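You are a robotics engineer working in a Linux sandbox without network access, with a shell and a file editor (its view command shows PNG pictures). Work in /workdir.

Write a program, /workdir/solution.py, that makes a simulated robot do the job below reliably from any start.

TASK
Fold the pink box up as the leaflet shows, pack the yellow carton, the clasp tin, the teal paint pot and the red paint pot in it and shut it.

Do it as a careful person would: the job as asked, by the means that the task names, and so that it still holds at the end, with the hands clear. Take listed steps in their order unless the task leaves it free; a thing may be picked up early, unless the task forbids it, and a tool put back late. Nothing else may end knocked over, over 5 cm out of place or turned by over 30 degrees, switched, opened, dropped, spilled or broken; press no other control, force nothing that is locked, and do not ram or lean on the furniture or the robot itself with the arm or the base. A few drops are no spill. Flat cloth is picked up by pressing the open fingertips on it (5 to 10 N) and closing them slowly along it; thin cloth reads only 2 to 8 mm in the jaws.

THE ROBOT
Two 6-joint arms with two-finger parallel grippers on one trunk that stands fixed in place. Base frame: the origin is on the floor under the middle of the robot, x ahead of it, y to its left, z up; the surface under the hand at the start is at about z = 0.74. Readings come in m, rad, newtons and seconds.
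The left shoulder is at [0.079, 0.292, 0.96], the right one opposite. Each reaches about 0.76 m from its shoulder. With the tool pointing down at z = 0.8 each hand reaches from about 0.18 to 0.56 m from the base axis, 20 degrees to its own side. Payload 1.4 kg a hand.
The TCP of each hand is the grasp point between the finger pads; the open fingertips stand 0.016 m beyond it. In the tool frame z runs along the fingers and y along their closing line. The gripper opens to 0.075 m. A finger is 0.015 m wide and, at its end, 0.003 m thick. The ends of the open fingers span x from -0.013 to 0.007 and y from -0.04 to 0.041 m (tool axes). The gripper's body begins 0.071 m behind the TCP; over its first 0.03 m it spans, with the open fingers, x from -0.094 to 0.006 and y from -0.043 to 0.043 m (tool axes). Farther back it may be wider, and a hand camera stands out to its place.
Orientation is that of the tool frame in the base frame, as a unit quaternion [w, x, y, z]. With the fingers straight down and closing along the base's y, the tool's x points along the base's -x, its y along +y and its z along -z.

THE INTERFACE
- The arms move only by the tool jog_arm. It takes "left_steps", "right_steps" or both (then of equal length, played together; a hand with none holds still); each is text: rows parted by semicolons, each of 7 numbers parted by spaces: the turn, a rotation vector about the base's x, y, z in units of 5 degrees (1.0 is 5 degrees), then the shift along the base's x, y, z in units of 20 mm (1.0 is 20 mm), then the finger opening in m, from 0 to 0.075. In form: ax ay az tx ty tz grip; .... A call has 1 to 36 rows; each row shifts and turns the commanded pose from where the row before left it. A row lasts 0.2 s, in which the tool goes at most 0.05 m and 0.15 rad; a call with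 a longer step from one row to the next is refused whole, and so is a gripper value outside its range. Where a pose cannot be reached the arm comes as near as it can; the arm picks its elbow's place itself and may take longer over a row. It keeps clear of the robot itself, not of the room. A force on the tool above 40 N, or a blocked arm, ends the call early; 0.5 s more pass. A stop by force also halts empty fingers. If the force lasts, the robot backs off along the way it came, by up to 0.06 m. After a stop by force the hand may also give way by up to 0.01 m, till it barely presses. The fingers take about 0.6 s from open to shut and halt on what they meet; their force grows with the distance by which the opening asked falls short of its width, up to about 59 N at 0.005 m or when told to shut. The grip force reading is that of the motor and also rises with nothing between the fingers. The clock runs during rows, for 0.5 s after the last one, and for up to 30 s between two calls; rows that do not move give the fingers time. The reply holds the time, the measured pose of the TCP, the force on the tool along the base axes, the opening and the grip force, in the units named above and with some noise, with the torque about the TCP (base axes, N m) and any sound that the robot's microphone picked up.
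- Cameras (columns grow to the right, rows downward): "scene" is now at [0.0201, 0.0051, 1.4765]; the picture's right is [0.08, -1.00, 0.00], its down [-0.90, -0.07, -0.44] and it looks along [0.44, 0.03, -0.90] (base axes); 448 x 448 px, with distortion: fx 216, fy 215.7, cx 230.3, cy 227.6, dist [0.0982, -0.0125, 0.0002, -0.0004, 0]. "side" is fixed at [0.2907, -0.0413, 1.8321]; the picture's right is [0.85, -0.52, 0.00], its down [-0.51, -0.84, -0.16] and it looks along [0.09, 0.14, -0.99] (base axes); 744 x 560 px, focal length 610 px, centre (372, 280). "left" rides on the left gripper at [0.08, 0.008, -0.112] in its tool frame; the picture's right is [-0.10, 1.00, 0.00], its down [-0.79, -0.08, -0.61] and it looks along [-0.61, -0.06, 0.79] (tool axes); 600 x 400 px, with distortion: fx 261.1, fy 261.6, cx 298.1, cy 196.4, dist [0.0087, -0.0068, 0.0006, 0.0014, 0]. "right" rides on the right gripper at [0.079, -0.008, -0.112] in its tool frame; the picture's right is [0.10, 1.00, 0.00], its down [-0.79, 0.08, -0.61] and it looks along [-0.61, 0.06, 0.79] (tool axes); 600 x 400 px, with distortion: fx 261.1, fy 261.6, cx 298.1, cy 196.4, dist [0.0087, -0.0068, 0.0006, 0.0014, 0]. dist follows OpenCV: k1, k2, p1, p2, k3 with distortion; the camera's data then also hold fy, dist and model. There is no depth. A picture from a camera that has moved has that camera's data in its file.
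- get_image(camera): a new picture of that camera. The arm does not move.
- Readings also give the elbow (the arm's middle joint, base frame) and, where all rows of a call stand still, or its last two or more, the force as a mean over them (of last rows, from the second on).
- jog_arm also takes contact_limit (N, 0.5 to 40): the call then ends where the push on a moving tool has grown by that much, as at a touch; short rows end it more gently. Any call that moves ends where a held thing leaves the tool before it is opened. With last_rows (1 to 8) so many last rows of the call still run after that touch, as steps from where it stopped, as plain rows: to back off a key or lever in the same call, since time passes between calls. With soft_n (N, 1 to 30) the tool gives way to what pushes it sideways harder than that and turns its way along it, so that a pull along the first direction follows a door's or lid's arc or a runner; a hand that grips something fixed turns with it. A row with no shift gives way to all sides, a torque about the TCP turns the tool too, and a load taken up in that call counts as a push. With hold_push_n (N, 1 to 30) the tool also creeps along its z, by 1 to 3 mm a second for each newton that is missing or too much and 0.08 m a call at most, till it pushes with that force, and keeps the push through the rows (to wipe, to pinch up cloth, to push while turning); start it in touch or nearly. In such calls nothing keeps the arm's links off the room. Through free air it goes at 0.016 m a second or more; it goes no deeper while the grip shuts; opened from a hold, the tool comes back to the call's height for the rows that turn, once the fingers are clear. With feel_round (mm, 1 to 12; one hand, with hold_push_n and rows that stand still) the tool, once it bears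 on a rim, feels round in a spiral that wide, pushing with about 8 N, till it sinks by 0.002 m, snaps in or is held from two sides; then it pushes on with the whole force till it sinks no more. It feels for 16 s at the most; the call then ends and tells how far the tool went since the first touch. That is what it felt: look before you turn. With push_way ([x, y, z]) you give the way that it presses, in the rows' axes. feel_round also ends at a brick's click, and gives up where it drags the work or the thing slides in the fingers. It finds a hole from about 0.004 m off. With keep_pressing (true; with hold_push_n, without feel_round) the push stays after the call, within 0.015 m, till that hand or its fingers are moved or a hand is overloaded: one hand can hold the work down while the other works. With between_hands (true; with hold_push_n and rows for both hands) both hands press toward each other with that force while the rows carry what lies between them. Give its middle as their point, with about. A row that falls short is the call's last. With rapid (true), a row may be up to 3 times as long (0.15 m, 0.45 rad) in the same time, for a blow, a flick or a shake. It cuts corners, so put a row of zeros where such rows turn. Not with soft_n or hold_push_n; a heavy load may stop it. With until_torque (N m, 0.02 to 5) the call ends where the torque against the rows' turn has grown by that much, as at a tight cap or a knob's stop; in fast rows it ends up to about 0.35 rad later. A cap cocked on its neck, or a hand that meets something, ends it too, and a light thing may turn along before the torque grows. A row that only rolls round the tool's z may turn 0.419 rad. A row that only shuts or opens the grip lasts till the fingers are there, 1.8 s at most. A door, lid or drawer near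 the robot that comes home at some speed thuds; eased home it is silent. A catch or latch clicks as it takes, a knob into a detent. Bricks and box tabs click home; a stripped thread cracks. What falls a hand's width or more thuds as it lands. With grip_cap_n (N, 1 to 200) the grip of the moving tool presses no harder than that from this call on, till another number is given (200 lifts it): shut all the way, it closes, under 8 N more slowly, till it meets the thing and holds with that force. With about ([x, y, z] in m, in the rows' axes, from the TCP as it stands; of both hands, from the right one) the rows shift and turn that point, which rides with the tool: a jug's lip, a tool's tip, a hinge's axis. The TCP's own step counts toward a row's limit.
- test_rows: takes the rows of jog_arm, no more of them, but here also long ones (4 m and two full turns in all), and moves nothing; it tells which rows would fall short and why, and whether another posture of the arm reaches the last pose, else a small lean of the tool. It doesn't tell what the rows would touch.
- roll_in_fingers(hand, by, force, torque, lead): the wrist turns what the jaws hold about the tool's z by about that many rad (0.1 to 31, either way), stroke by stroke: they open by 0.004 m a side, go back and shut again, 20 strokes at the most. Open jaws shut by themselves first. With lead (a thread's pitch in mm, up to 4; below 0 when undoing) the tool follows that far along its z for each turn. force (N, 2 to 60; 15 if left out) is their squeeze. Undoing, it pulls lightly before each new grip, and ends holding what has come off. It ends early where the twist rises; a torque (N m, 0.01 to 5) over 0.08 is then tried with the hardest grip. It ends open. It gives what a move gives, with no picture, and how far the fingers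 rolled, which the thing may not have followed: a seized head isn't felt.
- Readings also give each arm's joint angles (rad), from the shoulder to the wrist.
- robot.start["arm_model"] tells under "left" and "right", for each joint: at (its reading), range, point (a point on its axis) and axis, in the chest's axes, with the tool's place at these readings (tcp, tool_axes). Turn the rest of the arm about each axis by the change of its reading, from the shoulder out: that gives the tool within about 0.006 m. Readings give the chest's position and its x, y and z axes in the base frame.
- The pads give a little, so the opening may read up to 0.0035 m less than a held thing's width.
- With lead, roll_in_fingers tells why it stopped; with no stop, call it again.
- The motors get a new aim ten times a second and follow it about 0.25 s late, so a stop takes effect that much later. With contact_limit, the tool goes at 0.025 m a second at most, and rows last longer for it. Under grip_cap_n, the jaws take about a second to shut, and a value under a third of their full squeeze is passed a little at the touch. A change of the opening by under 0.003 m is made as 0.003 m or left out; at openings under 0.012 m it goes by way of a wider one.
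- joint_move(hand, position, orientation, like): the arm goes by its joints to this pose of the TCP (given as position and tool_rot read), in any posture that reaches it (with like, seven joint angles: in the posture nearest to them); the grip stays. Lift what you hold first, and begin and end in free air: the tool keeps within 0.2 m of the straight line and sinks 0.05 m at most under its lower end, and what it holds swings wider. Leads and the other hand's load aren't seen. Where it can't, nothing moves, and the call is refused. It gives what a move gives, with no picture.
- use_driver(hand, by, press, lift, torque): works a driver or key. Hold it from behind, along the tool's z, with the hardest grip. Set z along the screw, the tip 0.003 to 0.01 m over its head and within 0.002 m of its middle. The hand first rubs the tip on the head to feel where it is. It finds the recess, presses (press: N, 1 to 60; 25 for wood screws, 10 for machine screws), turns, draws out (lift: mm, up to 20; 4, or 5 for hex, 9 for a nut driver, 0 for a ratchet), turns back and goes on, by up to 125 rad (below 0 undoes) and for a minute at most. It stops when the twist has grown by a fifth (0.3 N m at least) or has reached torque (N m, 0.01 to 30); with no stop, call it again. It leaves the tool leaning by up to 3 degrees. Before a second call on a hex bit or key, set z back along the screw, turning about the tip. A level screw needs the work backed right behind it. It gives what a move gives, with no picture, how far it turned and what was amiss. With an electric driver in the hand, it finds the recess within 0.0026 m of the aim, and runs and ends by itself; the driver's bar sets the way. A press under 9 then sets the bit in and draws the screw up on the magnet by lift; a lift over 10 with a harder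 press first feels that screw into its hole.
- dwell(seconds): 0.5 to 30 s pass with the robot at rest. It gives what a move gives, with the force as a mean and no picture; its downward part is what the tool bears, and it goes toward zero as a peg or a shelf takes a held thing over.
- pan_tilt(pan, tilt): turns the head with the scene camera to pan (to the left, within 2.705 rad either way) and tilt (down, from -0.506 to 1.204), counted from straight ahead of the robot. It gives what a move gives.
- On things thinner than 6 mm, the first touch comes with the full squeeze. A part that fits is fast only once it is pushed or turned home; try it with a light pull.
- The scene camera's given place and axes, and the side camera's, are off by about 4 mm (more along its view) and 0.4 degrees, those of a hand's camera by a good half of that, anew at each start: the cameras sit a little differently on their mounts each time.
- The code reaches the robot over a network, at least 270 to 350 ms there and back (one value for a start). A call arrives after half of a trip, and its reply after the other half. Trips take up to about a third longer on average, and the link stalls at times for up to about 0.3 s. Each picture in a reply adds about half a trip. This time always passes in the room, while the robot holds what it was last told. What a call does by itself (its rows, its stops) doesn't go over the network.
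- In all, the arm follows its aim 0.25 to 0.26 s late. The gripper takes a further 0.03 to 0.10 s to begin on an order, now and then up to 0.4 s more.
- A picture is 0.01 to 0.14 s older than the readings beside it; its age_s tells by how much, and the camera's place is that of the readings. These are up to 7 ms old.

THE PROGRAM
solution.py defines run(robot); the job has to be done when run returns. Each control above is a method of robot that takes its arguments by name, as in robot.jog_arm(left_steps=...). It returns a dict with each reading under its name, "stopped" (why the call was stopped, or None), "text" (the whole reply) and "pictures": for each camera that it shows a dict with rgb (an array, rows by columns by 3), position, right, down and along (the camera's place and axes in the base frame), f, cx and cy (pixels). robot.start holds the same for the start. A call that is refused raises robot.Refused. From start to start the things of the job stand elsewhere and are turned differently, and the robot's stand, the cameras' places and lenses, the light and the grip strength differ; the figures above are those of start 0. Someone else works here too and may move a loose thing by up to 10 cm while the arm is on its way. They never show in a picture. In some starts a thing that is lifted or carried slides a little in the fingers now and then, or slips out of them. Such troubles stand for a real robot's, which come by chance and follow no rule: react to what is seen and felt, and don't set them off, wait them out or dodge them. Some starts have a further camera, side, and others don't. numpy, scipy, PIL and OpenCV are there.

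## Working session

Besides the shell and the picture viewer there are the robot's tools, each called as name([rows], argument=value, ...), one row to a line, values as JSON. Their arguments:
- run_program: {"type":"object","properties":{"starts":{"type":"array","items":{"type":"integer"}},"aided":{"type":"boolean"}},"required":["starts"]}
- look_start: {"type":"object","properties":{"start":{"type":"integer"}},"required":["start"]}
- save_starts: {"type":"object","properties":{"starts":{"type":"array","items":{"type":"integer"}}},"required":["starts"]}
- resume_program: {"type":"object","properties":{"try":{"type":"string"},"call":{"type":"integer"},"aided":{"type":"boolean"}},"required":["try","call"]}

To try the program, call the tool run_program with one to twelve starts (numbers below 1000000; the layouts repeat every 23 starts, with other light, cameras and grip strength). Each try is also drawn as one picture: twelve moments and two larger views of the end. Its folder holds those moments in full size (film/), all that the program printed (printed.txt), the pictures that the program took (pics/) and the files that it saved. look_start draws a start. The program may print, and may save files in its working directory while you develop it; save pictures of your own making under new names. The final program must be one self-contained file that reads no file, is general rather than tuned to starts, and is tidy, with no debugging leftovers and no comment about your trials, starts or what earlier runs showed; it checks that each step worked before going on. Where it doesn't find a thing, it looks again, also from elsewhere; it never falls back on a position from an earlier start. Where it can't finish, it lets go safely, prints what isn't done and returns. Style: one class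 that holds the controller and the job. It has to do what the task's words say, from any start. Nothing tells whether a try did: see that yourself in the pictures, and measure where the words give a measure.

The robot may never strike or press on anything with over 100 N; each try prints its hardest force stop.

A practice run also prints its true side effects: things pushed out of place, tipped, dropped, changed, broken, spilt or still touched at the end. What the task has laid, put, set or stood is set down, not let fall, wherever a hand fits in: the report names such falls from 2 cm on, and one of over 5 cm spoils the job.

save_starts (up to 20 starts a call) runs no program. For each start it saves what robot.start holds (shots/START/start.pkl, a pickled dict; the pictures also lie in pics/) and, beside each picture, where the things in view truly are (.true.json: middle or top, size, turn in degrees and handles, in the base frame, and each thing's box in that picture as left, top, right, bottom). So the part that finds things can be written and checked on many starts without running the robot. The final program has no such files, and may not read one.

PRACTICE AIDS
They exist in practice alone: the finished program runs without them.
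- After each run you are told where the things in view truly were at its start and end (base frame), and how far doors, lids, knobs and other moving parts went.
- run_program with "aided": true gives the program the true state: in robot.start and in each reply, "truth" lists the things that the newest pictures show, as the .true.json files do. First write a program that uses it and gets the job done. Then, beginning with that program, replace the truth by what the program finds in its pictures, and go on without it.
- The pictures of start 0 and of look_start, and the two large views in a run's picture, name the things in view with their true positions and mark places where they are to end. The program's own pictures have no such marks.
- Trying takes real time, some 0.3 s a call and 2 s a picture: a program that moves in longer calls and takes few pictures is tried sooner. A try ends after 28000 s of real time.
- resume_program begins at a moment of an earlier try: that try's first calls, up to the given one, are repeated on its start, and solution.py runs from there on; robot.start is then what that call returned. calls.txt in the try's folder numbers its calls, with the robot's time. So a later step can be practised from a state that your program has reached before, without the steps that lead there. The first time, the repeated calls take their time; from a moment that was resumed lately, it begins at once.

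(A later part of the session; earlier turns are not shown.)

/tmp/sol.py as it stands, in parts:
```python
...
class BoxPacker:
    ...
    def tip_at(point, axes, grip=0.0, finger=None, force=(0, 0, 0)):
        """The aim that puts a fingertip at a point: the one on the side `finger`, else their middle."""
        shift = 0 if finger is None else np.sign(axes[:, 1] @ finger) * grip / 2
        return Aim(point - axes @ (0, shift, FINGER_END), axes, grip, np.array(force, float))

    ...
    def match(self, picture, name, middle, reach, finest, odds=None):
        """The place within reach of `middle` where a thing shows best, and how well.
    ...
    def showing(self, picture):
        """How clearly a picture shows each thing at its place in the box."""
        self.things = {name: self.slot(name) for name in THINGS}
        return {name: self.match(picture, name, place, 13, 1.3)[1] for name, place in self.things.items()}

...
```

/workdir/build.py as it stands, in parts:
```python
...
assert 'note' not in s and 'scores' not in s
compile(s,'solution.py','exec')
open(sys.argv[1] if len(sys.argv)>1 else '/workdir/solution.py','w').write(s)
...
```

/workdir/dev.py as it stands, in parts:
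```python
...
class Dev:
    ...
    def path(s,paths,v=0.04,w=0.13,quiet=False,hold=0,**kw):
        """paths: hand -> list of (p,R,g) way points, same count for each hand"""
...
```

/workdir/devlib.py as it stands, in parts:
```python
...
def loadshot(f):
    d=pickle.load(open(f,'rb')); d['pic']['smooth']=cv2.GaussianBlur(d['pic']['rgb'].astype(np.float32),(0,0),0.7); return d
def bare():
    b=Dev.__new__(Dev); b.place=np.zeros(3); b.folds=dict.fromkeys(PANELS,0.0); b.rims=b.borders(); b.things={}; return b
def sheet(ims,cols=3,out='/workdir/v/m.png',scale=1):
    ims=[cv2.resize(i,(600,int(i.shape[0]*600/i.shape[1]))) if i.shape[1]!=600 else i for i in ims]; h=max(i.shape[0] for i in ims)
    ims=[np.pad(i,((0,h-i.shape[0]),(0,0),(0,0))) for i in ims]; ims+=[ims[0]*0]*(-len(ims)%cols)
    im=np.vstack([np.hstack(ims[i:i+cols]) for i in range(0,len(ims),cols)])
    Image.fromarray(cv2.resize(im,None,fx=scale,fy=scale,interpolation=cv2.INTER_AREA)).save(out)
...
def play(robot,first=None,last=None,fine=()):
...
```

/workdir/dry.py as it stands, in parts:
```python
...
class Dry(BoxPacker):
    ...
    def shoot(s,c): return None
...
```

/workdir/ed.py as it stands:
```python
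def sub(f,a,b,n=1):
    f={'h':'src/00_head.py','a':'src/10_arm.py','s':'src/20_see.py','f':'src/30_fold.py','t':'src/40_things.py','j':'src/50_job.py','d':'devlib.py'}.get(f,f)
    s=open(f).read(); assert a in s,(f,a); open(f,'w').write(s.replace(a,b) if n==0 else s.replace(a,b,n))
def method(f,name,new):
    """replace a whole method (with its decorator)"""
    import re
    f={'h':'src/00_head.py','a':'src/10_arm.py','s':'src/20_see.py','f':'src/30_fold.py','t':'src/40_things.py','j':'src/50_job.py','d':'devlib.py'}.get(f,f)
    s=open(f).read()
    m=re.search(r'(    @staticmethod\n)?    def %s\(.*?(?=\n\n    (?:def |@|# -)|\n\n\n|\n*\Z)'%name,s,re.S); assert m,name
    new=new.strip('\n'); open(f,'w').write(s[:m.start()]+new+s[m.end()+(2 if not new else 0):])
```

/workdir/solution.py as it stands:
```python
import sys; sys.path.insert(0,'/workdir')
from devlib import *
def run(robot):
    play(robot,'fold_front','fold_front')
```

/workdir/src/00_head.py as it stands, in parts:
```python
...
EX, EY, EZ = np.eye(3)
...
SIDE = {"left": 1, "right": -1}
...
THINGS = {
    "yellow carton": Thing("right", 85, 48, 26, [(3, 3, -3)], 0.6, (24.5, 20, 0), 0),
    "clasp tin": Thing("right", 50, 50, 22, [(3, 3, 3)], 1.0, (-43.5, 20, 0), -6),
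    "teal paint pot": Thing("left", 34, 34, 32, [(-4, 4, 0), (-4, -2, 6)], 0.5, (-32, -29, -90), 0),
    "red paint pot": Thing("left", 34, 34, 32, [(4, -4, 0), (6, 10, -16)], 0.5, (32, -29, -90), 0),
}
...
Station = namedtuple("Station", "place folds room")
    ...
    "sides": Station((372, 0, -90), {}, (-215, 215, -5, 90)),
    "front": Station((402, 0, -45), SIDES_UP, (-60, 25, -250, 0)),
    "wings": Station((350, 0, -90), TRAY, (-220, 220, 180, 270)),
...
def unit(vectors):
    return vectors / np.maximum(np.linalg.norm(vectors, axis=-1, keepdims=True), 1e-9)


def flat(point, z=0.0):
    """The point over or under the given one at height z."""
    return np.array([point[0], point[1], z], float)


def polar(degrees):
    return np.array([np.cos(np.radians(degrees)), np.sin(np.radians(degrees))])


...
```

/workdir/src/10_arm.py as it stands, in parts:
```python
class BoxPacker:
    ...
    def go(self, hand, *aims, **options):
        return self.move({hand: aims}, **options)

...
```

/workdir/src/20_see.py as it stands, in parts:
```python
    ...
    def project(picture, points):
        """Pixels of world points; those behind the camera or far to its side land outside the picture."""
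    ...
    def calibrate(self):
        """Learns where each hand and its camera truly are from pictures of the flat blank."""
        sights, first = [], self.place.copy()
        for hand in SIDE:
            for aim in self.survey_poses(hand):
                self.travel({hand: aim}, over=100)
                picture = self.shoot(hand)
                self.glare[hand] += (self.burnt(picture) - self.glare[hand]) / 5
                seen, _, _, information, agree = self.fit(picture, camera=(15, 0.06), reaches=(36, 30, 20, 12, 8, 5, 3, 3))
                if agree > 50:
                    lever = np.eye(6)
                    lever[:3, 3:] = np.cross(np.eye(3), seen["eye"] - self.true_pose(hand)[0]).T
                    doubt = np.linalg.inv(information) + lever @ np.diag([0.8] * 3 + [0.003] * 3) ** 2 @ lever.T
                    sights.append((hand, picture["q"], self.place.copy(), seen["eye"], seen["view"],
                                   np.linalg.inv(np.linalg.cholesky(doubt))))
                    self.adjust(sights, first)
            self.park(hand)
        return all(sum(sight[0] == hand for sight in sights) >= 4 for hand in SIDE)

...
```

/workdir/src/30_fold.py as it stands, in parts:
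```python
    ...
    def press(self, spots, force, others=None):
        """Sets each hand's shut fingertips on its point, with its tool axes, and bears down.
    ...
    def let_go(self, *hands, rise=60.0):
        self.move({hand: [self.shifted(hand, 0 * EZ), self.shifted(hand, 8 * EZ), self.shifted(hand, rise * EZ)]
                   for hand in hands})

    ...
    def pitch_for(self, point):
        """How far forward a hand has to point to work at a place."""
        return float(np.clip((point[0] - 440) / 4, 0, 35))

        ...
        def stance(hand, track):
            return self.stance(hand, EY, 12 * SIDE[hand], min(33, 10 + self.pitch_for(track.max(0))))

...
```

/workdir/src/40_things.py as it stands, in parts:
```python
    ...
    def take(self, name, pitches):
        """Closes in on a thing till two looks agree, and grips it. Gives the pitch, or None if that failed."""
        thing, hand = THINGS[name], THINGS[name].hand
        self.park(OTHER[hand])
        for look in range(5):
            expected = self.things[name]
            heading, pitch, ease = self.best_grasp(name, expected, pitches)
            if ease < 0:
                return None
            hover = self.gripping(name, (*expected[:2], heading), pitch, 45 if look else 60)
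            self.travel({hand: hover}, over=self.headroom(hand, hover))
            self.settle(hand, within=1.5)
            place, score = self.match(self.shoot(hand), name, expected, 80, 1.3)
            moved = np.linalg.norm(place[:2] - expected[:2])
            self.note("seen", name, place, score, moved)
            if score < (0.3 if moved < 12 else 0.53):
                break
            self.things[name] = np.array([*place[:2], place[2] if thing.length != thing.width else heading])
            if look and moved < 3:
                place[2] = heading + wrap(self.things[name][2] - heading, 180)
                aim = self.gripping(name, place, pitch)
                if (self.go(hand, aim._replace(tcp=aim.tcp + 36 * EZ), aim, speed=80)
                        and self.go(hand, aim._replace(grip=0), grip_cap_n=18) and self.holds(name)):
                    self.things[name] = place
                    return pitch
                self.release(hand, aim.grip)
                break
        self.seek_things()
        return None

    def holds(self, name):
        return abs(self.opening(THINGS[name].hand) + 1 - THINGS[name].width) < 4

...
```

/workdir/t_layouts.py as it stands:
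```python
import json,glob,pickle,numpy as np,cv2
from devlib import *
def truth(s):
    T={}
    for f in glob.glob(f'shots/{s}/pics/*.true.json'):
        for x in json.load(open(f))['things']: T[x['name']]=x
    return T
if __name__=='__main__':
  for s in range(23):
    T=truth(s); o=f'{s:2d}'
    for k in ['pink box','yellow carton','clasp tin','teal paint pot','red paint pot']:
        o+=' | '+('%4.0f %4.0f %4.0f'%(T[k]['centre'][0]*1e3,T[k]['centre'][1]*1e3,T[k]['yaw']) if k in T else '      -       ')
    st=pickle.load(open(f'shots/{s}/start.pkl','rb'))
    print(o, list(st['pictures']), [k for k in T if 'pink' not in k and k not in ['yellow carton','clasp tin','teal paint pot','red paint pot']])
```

```bash
cd /workdir && cat dry.py; python - <<'EOF'
from ed import *
sub('h','Station((402, 0, -45)','Station((414, 0, -45)')
sub('t','''            if ease < 0:
                return None
''','''            if ease < 0:
                self.draw_nearer(name)
                break
''')
sub('t','''    def holds(self, name):''','''    def draw_nearer(self, name):
        """Draws a thing that cannot be gripped where it stands towards the hand's best reach, by its top."""
        hand, top = THINGS[name].hand, flat(self.things[name], THINGS[name].height)
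        way = unit(flat((400, 250 * SIDE[hand])) - flat(top))
        across_arm = unit(np.cross(EZ, top - (60, 300 * SIDE[hand], 0)))
        axes = self.stance(hand, across_arm, pitch=min(33, self.pitch_for(top)))
        self.press({hand: (top, axes)}, 7)
        self.go(hand, self.tip_at(top + 50 * way, axes, force=3.5 * way - 7 * EZ), speed=40)
        self.let_go(hand)

    def holds(self, name):''')
open('solution.py','w').write('''import sys; sys.path.insert(0,'/workdir')
from devlib import *
def run(robot):
    play(robot,'clear_the_way','clear_the_way')
''')
EOF
```

```text
"""kinematic dry run: no physics, perfect sight"""
import sys,pickle,collections
from devlib import *
import box
from t_layouts import truth
class Fake:
    def __init__(s,st): s.start=st
class Dry(BoxPacker):
    def __init__(s,layout=1,lane=None):
        st=pickle.load(open(f'shots/{layout}/start.pkl','rb')); super().__init__(Fake(st)); s.low=collections.defaultdict(lambda:[9,None]); s.trunk=collections.defaultdict(lambda:999)
        T=truth(layout); tp=lambda k:np.array([T[k]['centre'][0]*1e3,T[k]['centre'][1]*1e3,T[k]['yaw']])
        s.place=tp('pink box'); s.things={k:tp(k) for k in THINGS}; s.dur=0; s.ev=[]; s.width={h:75 for h in SIDE}
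    def true_pose(s,hand,q=None,skew=None):
        if q is None and hand in s.aim: return s.aim[hand].tcp,s.aim[hand].axes
        return super().true_pose(hand,q,skew)
    def holds(s,name): return True
    def move(s,paths,speed=200.0,**o):
        names=[]; f=sys._getframe(1)
        while f and f.f_code.co_filename=='box.py': names.append(f.f_code.co_name); f=f.f_back
        tag='<'.join([n for n in names if n not in('go','insist','travel','press','let_go','settle','release')][:2])
        n=0
        for h,aims in paths.items():
            rows=s.rows(h,aims,speed); n=max(n,len(rows))
            for r in rows:
                sl=s.slack(h,r[1])
                if sl<s.low[tag,h][0]: s.low[tag,h]=[sl,s.joints(h,r[1])]
                s.trunk[tag,h]=min(s.trunk[tag,h],margin(r[1],h))
            _,s.aim[h],s.sent[h],s.heading[h],_=rows[-1]
        s.dur+=n*.2+.9; s.clicks=2
        return True
    def measure(s,p,names):
        for n in names:
            if 'wing' in n and s.folds[n]>0: s.folds[n]=92
        return 0.9
    def shoot(s,c): return None
    def match(s,p,name,exp,*a): return exp.copy(),1.0
    def seek_things(s): s.ev.append('seek')
    def put(s,name,pitch,goal,*a):
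        s.ev.append('%s p%d %s>%s'%(name[:4],pitch,s.things[name].round().astype(int),goal.round().astype(int))); return super().put(name,pitch,goal,*a)
    def report(s,lim=0.08):
        for k,(sl,q) in s.low.items():
            if sl<lim or s.trunk[k]<5: print('    ',k,'slack %.2f'%sl,np.round(q,2).tolist(),'trunk %.0f'%s.trunk[k])
if __name__=='__main__':
    for lane in (-35,0,40):
        d=Dry(1); d.glare['right']=float(len(sys.argv)>1); d.lane=lane; d.park(*SIDE); d.low.clear(); d.place=d.stations()[0].astype(float)+(40,30,30); print('lane',lane)
        d.things={}
        for f in d.lay_blank,d.fold_sides,d.fold_ears,d.fold_front,d.fold_lid: f()
        d.things={'yellow carton':np.array([350,lane-260,0.]),'clasp tin':np.array([450,lane-260,0]),'teal paint pot':np.array([350,lane+260,0]),'red paint pot':np.array([450,lane+260,0])}
        d.pack_all(); d.close(); d.report(); print(d.dur,d.ev)
```

resume_program(try="060_start67", call=44, aided=true)

```text
start 67: the program ran to its end; ended at 193 s after 60 calls; force stops 0; side effects: none; picture: runs/064_start67/film.png
truly, at the start (base frame, m): pink box middle [0.36, -0.1, 0.741], turned -54.0 degrees; yellow carton middle [0.644, -0.253, 0.753], turned 62.0 degrees; pink box inside top [0.361, -0.099, 0.743], turned -54.0 degrees; clasp tin middle [0.316, -0.311, 0.751], turned 44.0 degrees; teal paint pot middle [0.26, 0.159, 0.756], turned -152.0 degrees; red paint pot middle [0.509, 0.193, 0.756], turned 75.0 degrees; pink box right front ear middle [0.346, -0.246, 0.741], turned to -0.0 degrees (shut 90.0, open 0.0); pink box front wall middle [0.284, -0.156, 0.741], turned to -0.0 degrees (shut 90.0, open 0.0); pink box wall top middle [0.263, -0.171, 0.741], turned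 to -0.0 degrees (shut 90.0, open 0.0); pink box inner wall middle [0.243, -0.187, 0.741], turned to -0.0 degrees (shut 90.0, open 0.0); pink box right side middle [0.425, -0.189, 0.741], turned to 0.0 degrees (shut 90.0, open 0.0); pink box left side middle [0.296, -0.012, 0.741], turned to 0.0 degrees (shut 90.0, open 0.0); pink box left back ear middle [0.371, 0.043, 0.741], turned to 0.0 degrees (shut 90.0, open 0.0); pink box left front ear middle [0.218, -0.07, 0.741], turned to -0.0 degrees (shut 90.0, open 0.0); pink box right back ear middle [0.5, -0.133, 0.741], turned to 0.0 degrees (shut 90.0, open 0.0); pink box back wall middle [0.436, -0.045, 0.741], turned to -0.0 degrees (shut 90.0, open 0.0)
truly, at the end (base frame, m): pink box middle [0.36, -0.1, 0.741], turned -54.0 degrees; yellow carton middle [0.555, -0.336, 0.753], turned 0.0 degrees; pink box inside top [0.361, -0.099, 0.743], turned -54.0 degrees; clasp tin middle [0.328, -0.336, 0.751], turned 44.0 degrees; teal paint pot middle [0.26, 0.159, 0.756], turned -152.0 degrees; red paint pot middle [0.516, 0.248, 0.756], turned 90.0 degrees; pink box right front ear middle [0.346, -0.246, 0.741], turned to -0.0 degrees (shut 90.0, open 0.0); pink box inner wall middle [0.243, -0.187, 0.741], turned to -0.0 degrees (shut 90.0, open 0.0); pink box wall top middle [0.263, -0.171, 0.741], turned to -0.0 degrees (shut 90.0, open 0.0); pink box right side middle [0.425, -0.189, 0.741], turned to 0.0 degrees (shut 90.0, open 0.0); pink box front wall middle [0.284, -0.156, 0.741], turned to -0.0 degrees (shut 90.0, open 0.0); pink box right back ear middle [0.5, -0.133, 0.741], turned to 0.0 degrees (shut 90.0, open 0.0); folded t-shirt middle [0.391, -0.61, 0.75], turned -91.0 degrees; folded t-shirt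 middle [0.4, -0.613, 0.771], turned -89.0 degrees; green clay dish middle [0.29, 0.376, 0.751], turned -90.0 degrees; pink box left front ear middle [0.218, -0.07, 0.741], turned to -0.0 degrees (shut 90.0, open 0.0)
truly, parts that move: pink box right front ear turns from 90 (shut) to 0 (open) degrees: -0 at the start, -0 to -0 on the way, -0 at the end; pink box front wall turns from 90 (shut) to 0 (open) degrees: -0 at the start, -0 to -0 on the way, -0 at the end; pink box wall top turns from 90 (shut) to 0 (open) degrees: -0 at the start, -0 to -0 on the way, -0 at the end; pink box inner wall turns from 90 (shut) to 0 (open) degrees: -0 at the start, -0 to -0 on the way, -0 at the end; pink box right side turns from 90 (shut) to 0 (open) degrees: 0 at the start, 0 to 0 on the way, 0 at the end; pink box left side turns from 90 (shut) to 0 (open) degrees: 0 at the start, 0 to 0 on the way, 0 at the end; pink box left back ear turns from 90 (shut) to 0 (open) degrees: 0 at the start, 0 to 0 on the way, 0 at the end; pink box left front ear turns from 90 (shut) to 0 (open) degrees: -0 at the start, -0 to -0 on the way, -0 at the end
clear_the_way#104 t192
```

```bash
cd /workdir && python - <<'EOF'
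from ed import *
sub('dry.py',"def shoot(s,c): return None","def shoot(s,c): return {'x':1}\n    def showing(s,p): return dict.fromkeys(THINGS,0.4)")
sub('dry.py',"s.trunk[k]<5","s.trunk[k]<25")
EOF
python dry.py 2>&1 | cut -c1-200; grep "MARK\|>>\|note\|TROUBLE" runs/060_start65/log.txt | awk '/MARK fold_lid/{p=1} p' | cut -c1-220 | head -40
```

```text
lane -35
     ('glance<look', 'right') slack -0.16 [0.78, 0.97, 0.41, 1.69, 1.63, 0.78] trunk 212
     ('fold_ear<repeat', 'right') slack 0.32 [0.54, 0.16, 2.74, -0.17, 1.43, 1.26] trunk 24
     ('fold_ear<repeat', 'left') slack 0.29 [0.49, 0.95, 1.08, 1.05, 1.45, 0.5] trunk 24
     ('roll_front<fold_front', 'right') slack 0.00 [0.29, -0.12, 2.74, 0.18, 1.1, -2.05] trunk 32
853.2000000000005 ['seek', 'yell p32 [ 350 -295 -180]>[ 376    5 -180]', 'clas p24 [ 450 -295  120]>[ 444    5 -180]', 'teal p24 [350 225 165]>[ 432   54 -270]', 'red  p24 [450 225 165]>[ 368   54 -27
lane 0
     ('glance<look', 'right') slack -0.11 [0.89, 0.97, 0.41, 1.65, 1.71, 0.88] trunk 212
     ('fold_ear<repeat', 'right') slack 0.36 [0.43, 0.88, 1.21, 1.0, 1.44, 0.43] trunk 24
     ('fold_ear<repeat', 'left') slack 0.36 [0.43, 0.88, 1.21, 1.0, 1.44, 0.43] trunk 24
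858.8000000000006 ['seek', 'yell p32 [ 350 -260 -180]>[ 376   40 -180]', 'clas p24 [ 450 -260  120]>[ 444   40 -180]', 'teal p24 [350 260 165]>[ 432   89 -270]', 'red  p24 [ 450  260 -180]>[ 368   89 
lane 40
     ('glance<look', 'right') slack -0.08 [1.0, 0.97, 0.41, 1.62, 1.79, 0.98] trunk 207
     ('fold_ear<repeat', 'right') slack 0.28 [0.5, 0.96, 1.05, 1.06, 1.45, 0.51] trunk 24
     ('fold_ear<repeat', 'left') slack 0.31 [0.52, 0.16, 2.75, -0.17, 1.42, 1.25] trunk 24
870.6000000000004 ['seek', 'yell p32 [ 350 -220 -180]>[ 376   80 -180]', 'clas p24 [ 450 -220 -105]>[ 444   80 -180]', 'teal p24 [ 350  300 -180]>[ 432  129 -270]', 'red  p24 [ 450  300 -180]>[ 368  1
== MARK fold_lid call 296 t598 LS=90 RS=89 LBE=84 RBE=82 WT=81 BW=14 LW=98 RW=99 FL=51 | 405 25 1 y-179 t0
   note seen yellow carton [ 325.  -340.5  -42. ] 0.81 2.06 T [ 330. -341.  138.]
   note seen yellow carton [ 324.  -340.5  -42. ] 0.8 1.0 T [ 330. -341.  138.]
   note seen clasp tin [ 304.5 -454.5    0. ] 0.61 2.24 T [ 311. -453.   50.]
   note seen clasp tin [ 256. -535.    0.] 0.54 93.98 T [ 311. -453.   50.]
   note seen clasp tin [ 272.5 -556.5    0. ] 0.53 27.1 T [ 311. -453.   50.]
   note seen clasp tin [ 297.  -556.5    0. ] 0.54 24.5 T [ 311. -453.   50.]
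   note seen clasp tin [ 323.  -554.5    0. ] 0.58 26.08 T [ 311. -453.   50.]
   note seen clasp tin [ 304.5 -454.     0. ] 0.61 2.06 T [ 311. -453.   50.]
   note seen clasp tin [ 336.  -520.5    0. ] 0.54 73.58 T [ 311. -453.   50.]
   note seen clasp tin [ 332.5 -555.     0. ] 0.51 34.68 T [ 311. -453.   50.]
   note seen clasp tin [ 304.5 -454.     0. ] 0.61 2.24 T [ 311. -453.   50.]
   note seen clasp tin [ 273.  -535.5    0. ] 0.54 87.38 T [ 311. -453.   50.]
   note seen clasp tin [ 326.  -555.5    0. ] 0.53 56.65 T [ 311. -453.   50.]
   note seen clasp tin [ 347.5 -548.     0. ] 0.5 22.77 T [ 311. -453.   50.]
   note seen clasp tin [ 304.  -454.5    0. ] 0.6 2.92 T [ 311. -453.   50.]
   note seen clasp tin [ 327.5 -520.5    0. ] 0.53 70.06 T [ 311. -453.   50.]
   note seen clasp tin [ 328.  -555.5    0. ] 0.53 35.0 T [ 311. -453.   50.]
   note seen clasp tin [ 347.  -548.5    0. ] 0.49 20.25 T [ 311. -453.   50.]
   note seen clasp tin [ 304.  -454.5    0. ] 0.61 2.69 T [ 311. -453.   50.]
   note seen clasp tin [ 327.5 -521.5    0. ] 0.53 71.0 T [ 311. -453.   50.]
   note seen clasp tin [ 318.5 -556.5    0. ] 0.51 36.14 T [ 311. -453.   50.]
   note seen clasp tin [ 304. -455.    0.] 0.61 3.2 T [ 311. -453.   50.]
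   note seen clasp tin [ 329. -521.    0.] 0.54 70.58 T [ 311. -453.   50.]
   note seen clasp tin [ 322.5 -557.     0. ] 0.52 36.58 T [ 311. -453.   50.]
   TROUBLE #422 Stuck('the clasp tin could not be put into the box') ['attempt', 'pack_all', 'pack']
   note seen clasp tin [ 304. -455.    0.] 0.62 3.2 T [ 311. -453.   50.]
   note seen clasp tin [ 329. -521.    0.] 0.54 70.58 T [ 311. -453.   50.]
   note seen clasp tin [ 334. -556.    0.] 0.52 35.36 T [ 311. -453.   50.]
   note seen clasp tin [ 304.5 -454.5    0. ] 0.61 2.5 T [ 311. -453.   50.]
   note seen clasp tin [ 329.5 -520.5    0. ] 0.53 70.58 T [ 311. -453.   50.]
   note seen clasp tin [ 335. -555.    0.] 0.53 34.94 T [ 311. -453.   50.]
   note seen clasp tin [ 304.5 -454.5    0. ] 0.62 2.24 T [ 311. -453.   50.]
   note seen clasp tin [ 276.  -536.5    0. ] 0.54 86.81 T [ 311. -453.   50.]
   note seen clasp tin [ 317.  -556.5    0. ] 0.55 45.62 T [ 311. -453.   50.]
   note seen clasp tin [ 336.5 -552.5    0. ] 0.49 19.91 T [ 311. -453.   50.]
   note seen clasp tin [ 304.5 -454.5    0. ] 0.61 2.5 T [ 311. -453.   50.]
   note seen clasp tin [ 329.5 -521.     0. ] 0.53 71.04 T [ 311. -453.   50.]
   note seen clasp tin [ 333.5 -555.     0. ] 0.51 34.23 T [ 311. -453.   50.]
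   note seen clasp tin [ 304.5 -454.     0. ] 0.6 2.06 T [ 311. -453.   50.]
```

```bash
cd /workdir && ls runs/060_start65/shot_3[1-4]*; python - <<'EOF'
from devlib import *
b=bare(); ims=[]
fs=sorted(glob.glob('runs/060_start65/shot_3[1-4]*'))
for f in fs[:9]:
    d=loadshot(f); p=d['pic']; im=p['rgb'].copy()
    T=np.array(d['T']['clasp tin']['centre'][:2])*1e3+(-6,-1)
    if d['cam']=='right':
        pl,sc=b.match(p,'clasp tin',T,80,1.3); pl2,sc2=b.match(p,'clasp tin',T,6,1.3); print(f,pl,sc,pl2,sc2)
        for c,col in (pl,(255,0,0)),(pl2,(0,255,0)):
            for u in b.project(p,np.array([flat(c[:2]+25*polar(a),22) for a in range(0,360,15)])): cv2.circle(im,tuple(int(v) for v in u),1,col,-1)
    ims.append(im)
sheet(ims,3)
EOF
```

```text
runs/060_start65/shot_310.pkl
runs/060_start65/shot_322.pkl
runs/060_start65/shot_325.pkl
runs/060_start65/shot_328.pkl
runs/060_start65/shot_330.pkl
runs/060_start65/shot_333.pkl
runs/060_start65/shot_336.pkl
runs/060_start65/shot_340.pkl
runs/060_start65/shot_343.pkl
runs/060_start65/shot_345.pkl
runs/060_start65/shot_348.pkl
runs/060_start65/shot_310.pkl [ 305.  -452.5    0. ] 0.6110690832138062 [ 305.  -452.5    0. ] 0.6110690832138062
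runs/060_start65/shot_322.pkl [ 220. -539.    0.] 0.0 [ 292. -467.    0.] 0.0
runs/060_start65/shot_325.pkl [ 304.5 -454.5    0. ] 0.6136301033424608 [ 304.5 -454.5    0. ] 0.6136301033424608
runs/060_start65/shot_328.pkl [ 256. -535.    0.] 0.5411358927235459 [ 304. -454.    0.] 0.6114112210996223
runs/060_start65/shot_330.pkl [ 247. -528.    0.] 0.47799412770704786 [ 302.5 -451.5    0. ] 0.23682377735773721
runs/060_start65/shot_333.pkl [ 250.5 -539.     0. ] 0.48127179254185065 [ 303.5 -453.     0. ] 0.33117949167887367
runs/060_start65/shot_336.pkl [ 363. -539.    0.] 0.4685287024035598 [ 303. -452.    0.] 0.20117928584416708
runs/060_start65/shot_343.pkl [ 220. -539.    0.] 0.0 [ 292. -467.    0.] 0.0
```

View /workdir/v/m.png

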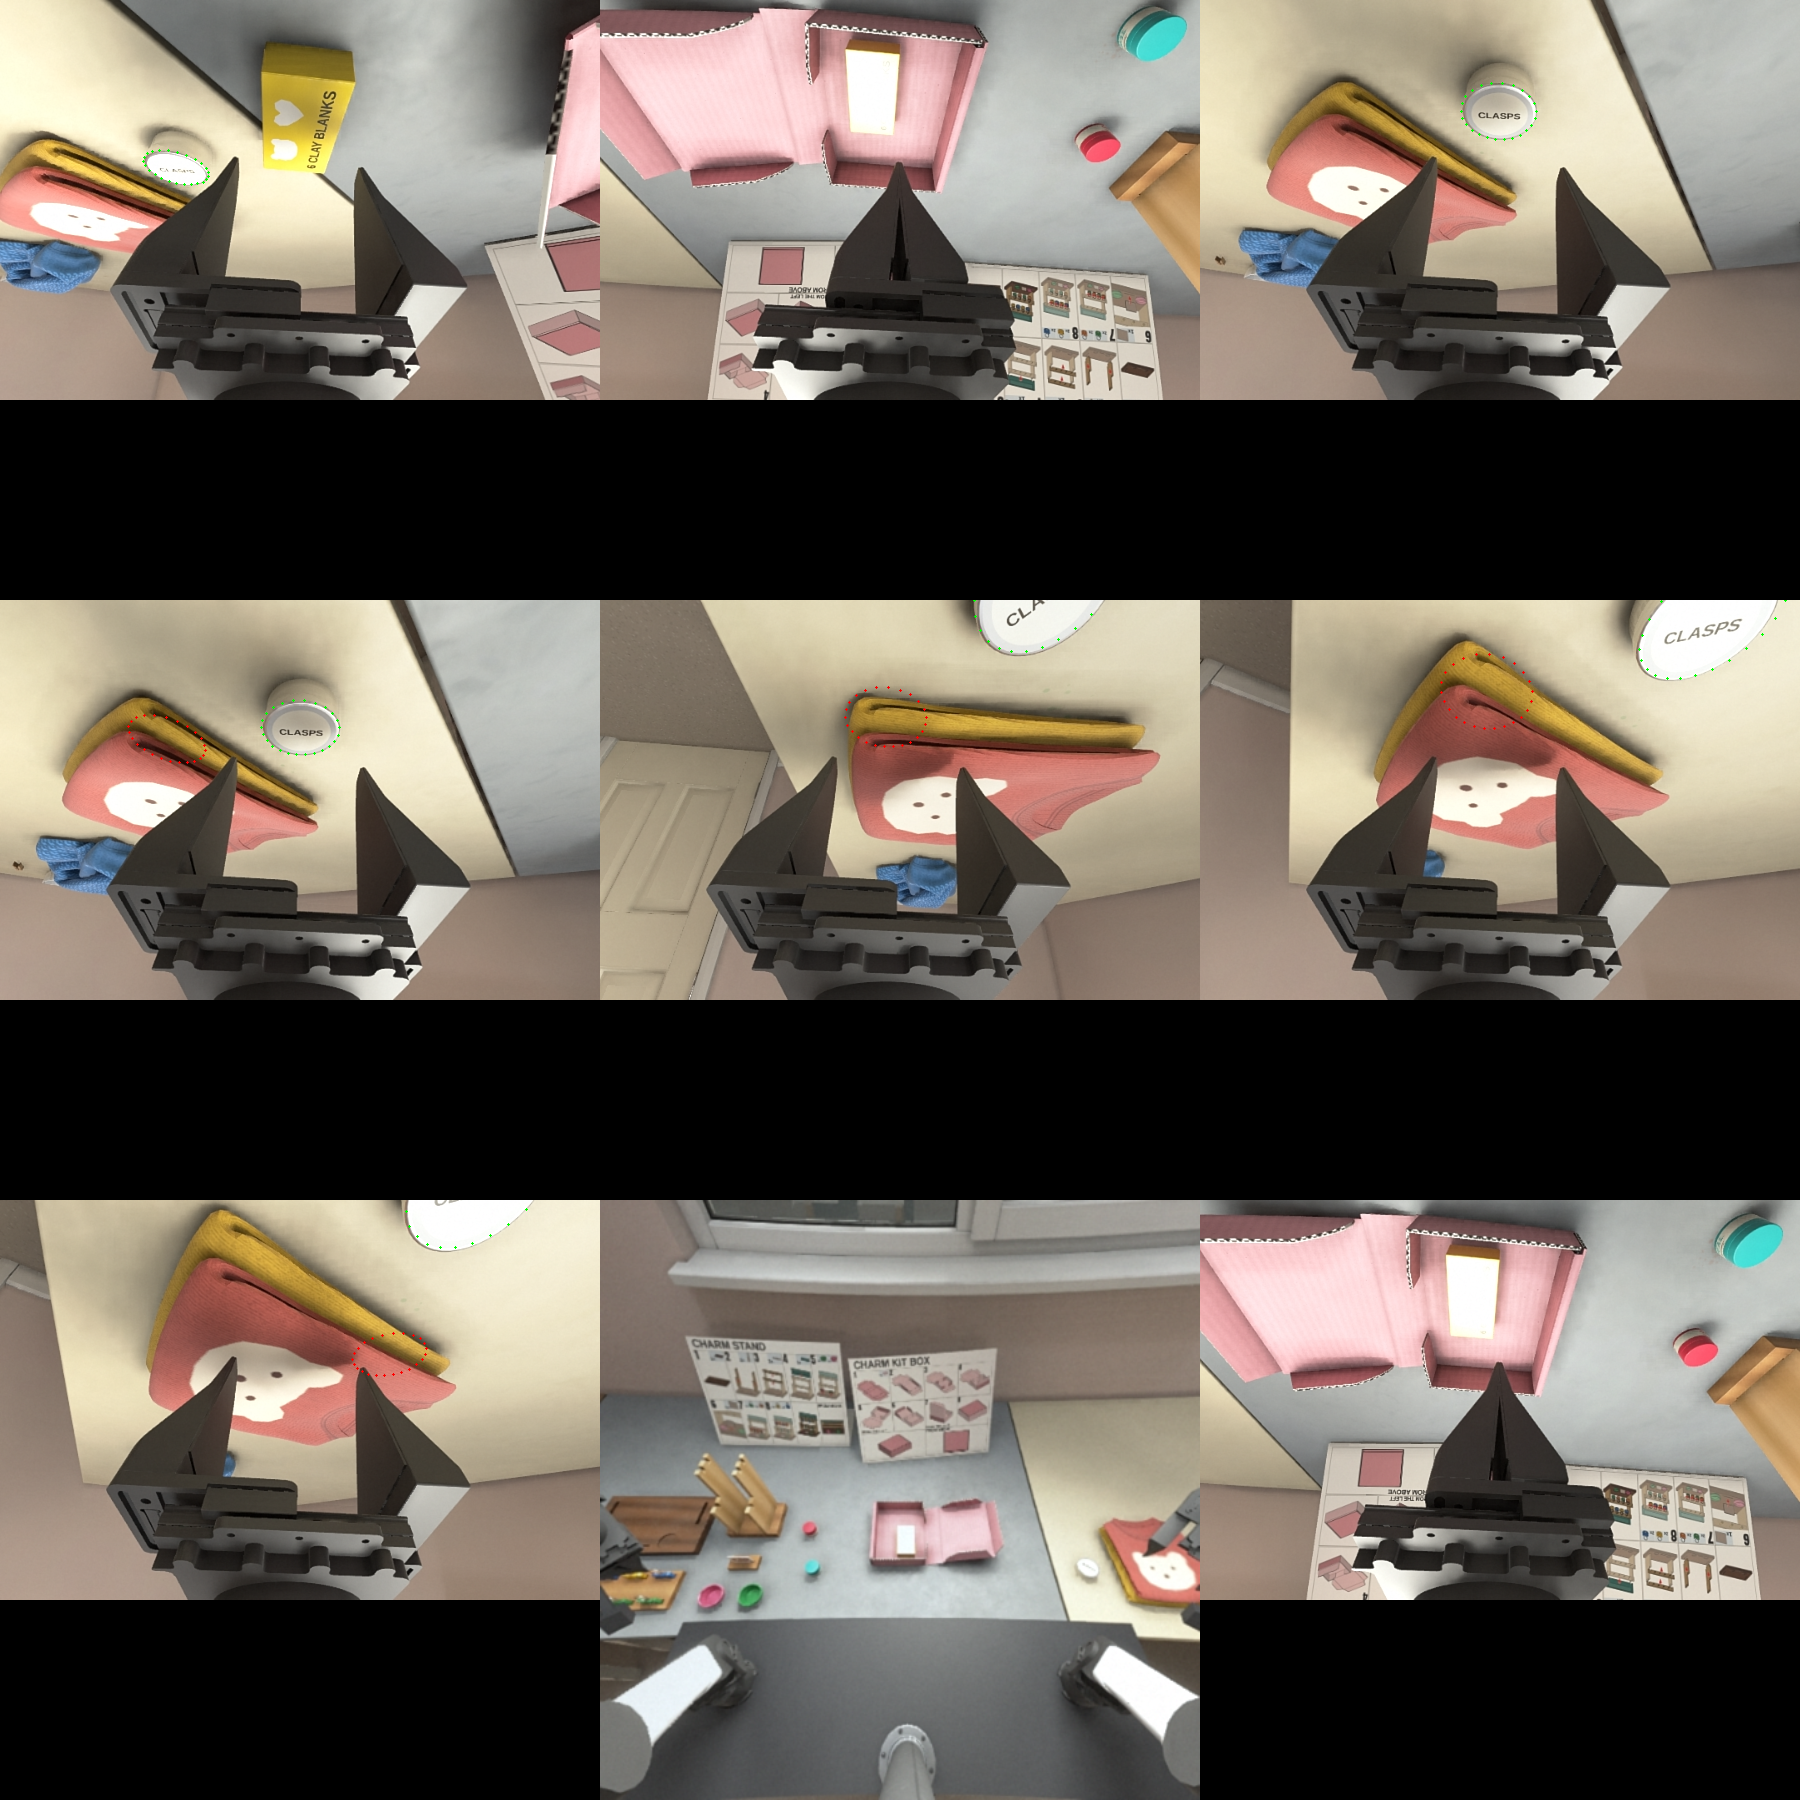

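```bash
cd /workdir && python - <<'EOF'
from ed import *
sub('t','''            place, score = self.match(self.shoot(hand), name, expected, 80, 1.3)
''','''            picture = self.shoot(hand)
            place, score = max(self.match(picture, name, expected, 18, 1.3),
                               self.match(picture, name, expected, 80, 1.3, 1.0 * self.table), key=lambda found: found[1])
''')
EOF
for s in 47 57 56; do echo == $s; grep "LOOK\|MARK\|>>\|TROUBLE" runs/060_start$s/log.txt | awk '/MARK fold_front/{p=1} p' | grep -v "share 0.[789].*\] $" | cut -c1-240 | head -40; done
```

```text
== 47
== MARK fold_front call 232 t428 LS=90 RS=89 LFE=90 RFE=90 LBE=81 RBE=80 FW=89 WT=83 IW=96 | 413 44 1 y-44 t0
   LOOK #243 share 0.96 [351.4  42.7 -89.6] err [-6.6  2.7  0.4] BW 18/17
   LOOK #273 share 0.94 [359.2  48.3 -91.4] err [-3.8  2.3  0.6] RW 101/98 LW 102/99
   LOOK #285 share 0.85 [ 397.9  109.1 -180.2] err [  -7.1    6.1 -360.2] BW 15/15
   LOOK #298 share 0.89 [ 396.6  102.3 -179.9] err [  -8.4    0.3 -359.9] FL 57/54
== MARK fold_lid call 299 t578 LS=90 RS=89 LBE=81 RBE=80 WT=83 BW=15 LW=99 RW=98 FL=54 | 405 102 1 y180 t0
   >> #374 right hand out of reach, approached as far as the arm can: row 1 (row 1: the arm can't take that pose from this posture; short by 0.0 m and 0.052 rad)
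== MARK pack_all call 415 t816 RS=89 LFE=90 RFE=90 LBE=81 RBE=80 FW=89 WT=83 IW=96 BW=15 RW=98 | 406 102 1 y180 t0
   >> #437 stopped in row 3 (left hand): the force on the tool passed its limit at 43 N (the readings are from after the stop); the commanded pose is now the measured one
   TROUBLE #438 Stuck('an arm was stopped on its way') ['attempt', 'close', 'tuck_flap', 'press', 'travel']
   LOOK #449 share 0.78 [ 403.1  126.1 -179.2] err [-0.9  7.1 -0.2] BW 90/51 LID 88/43
   LOOK #449 share 0.77 [ 402.9  125.7 -179.3] err [-1.1  6.7 -0.3] BW 46/51 LID 45/43
   LOOK #478 share 0.84 [ 407.8  133.2 -179. ] err [0.8 7.2 0. ] BW 80/87 LID 98/95
   LOOK #478 share 0.83 [ 406.5  133.2 -179. ] err [-0.5  7.2 -0. ] BW 80/87 LID 97/95
== MARK close call 479 t941 RS=90 RFE=90 RBE=90 FW=89 WT=83 IW=96 BW=87 LID=95 RW=96 FL=85 | 407 126 1 y-179 t0
== 57
== MARK fold_front call 246 t457 LS=90 RS=89 LFE=90 RFE=90 LBE=82 RBE=80 FW=89 WT=83 IW=96 | 408 -34 1 y-45 t0
   LOOK #258 share 0.97 [351.2 -32.8 -89.3] err [-4.8  1.2  0.7] BW 17/17
   LOOK #293 share 0.98 [360.7 -30.5 -93.4] err [-2.3  0.5  0.6] RW 103/99 LW 54/52
   LOOK #312 share 0.99 [362.2 -32.4 -94.8] err [-2.8  1.6  0.2] RW 102/99 LW 55/53
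   LOOK #332 share 0.94 [362.3 -32.1 -94.4] err [-2.7  1.9  0.6] RW 101/99 LW 104/99
   LOOK #342 share 0.88 [ 397.4   30.  -178.9] err [-6.6  3.   1.1] BW 14/15
   LOOK #357 share 0.90 [ 396.5   25.1 -178.7] err [-7.5 -0.9  0.3] FL 59/55
== MARK fold_lid call 358 t697 LS=90 RS=89 LBE=82 RBE=80 WT=83 BW=15 LW=99 RW=99 FL=55 | 404 26 1 y-179 t0
== MARK pack_all call 450 t861 LS=90 RS=89 LFE=90 RFE=90 LBE=82 RBE=80 FW=89 WT=83 IW=96 BW=15 | 404 26 1 y-179 t0
   LOOK #479 share 0.82 [ 403.4   42.1 -179. ] err [-0.6  5.1 -0. ] BW 84/87 LID 95/94
   LOOK #479 share 0.82 [ 402.8   42.  -179.2] err [-1.2  5.  -0.2] BW 84/87 LID 95/94
== MARK close call 480 t922 RS=90 RFE=90 RBE=89 FW=89 WT=83 IW=96 BW=87 LID=94 RW=99 FL=85 | 404 37 1 y-179 t0
== 56
== MARK fold_front call 231 t430 LS=91 RS=89 LFE=90 RFE=90 LBE=83 RBE=79 FW=90 WT=80 IW=99 | 399 45 1 y-45 t0
   LOOK #245 share 0.97 [345.9  39.2 -90.5] err [ 1.9 -2.8  0.5] BW 15/15
   LOOK #274 share 0.97 [351.6  43.8 -91.1] err [ 4.6 -4.2 -0.1] RW 99/99 LW 103/99
   LOOK #286 share 0.90 [ 398.6  103.  -179.5] err [ 0.6 -1.   0.5] BW 12/13
   LOOK #302 share 0.90 [ 397.6  100.1 -179.3] err [-0.4 -4.9  0.7] FL 58/53
== MARK fold_lid call 303 t586 LS=90 RS=89 LBE=82 RBE=79 WT=80 BW=13 LW=99 RW=99 FL=53 | 398 105 1 y-180 t0
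== MARK pack_all call 404 t774 RS=89 LFE=90 RFE=90 LBE=82 RBE=79 FW=90 WT=80 IW=99 BW=13 RW=99 | 398 105 1 y-180 t0
   LOOK #434 share 0.84 [ 404.5  111.  -179.6] err [ 5.5 -0.   0.4] BW 83/87 LID 93/92
   LOOK #434 share 0.84 [ 404.5  111.1 -179.6] err [5.5 0.1 0.4] BW 83/87 LID 93/92
== MARK close call 435 t834 RS=89 RFE=90 RBE=89 FW=90 WT=80 IW=99 BW=87 LID=92 RW=99 FL=87 | 399 111 1 y-180 t0
```

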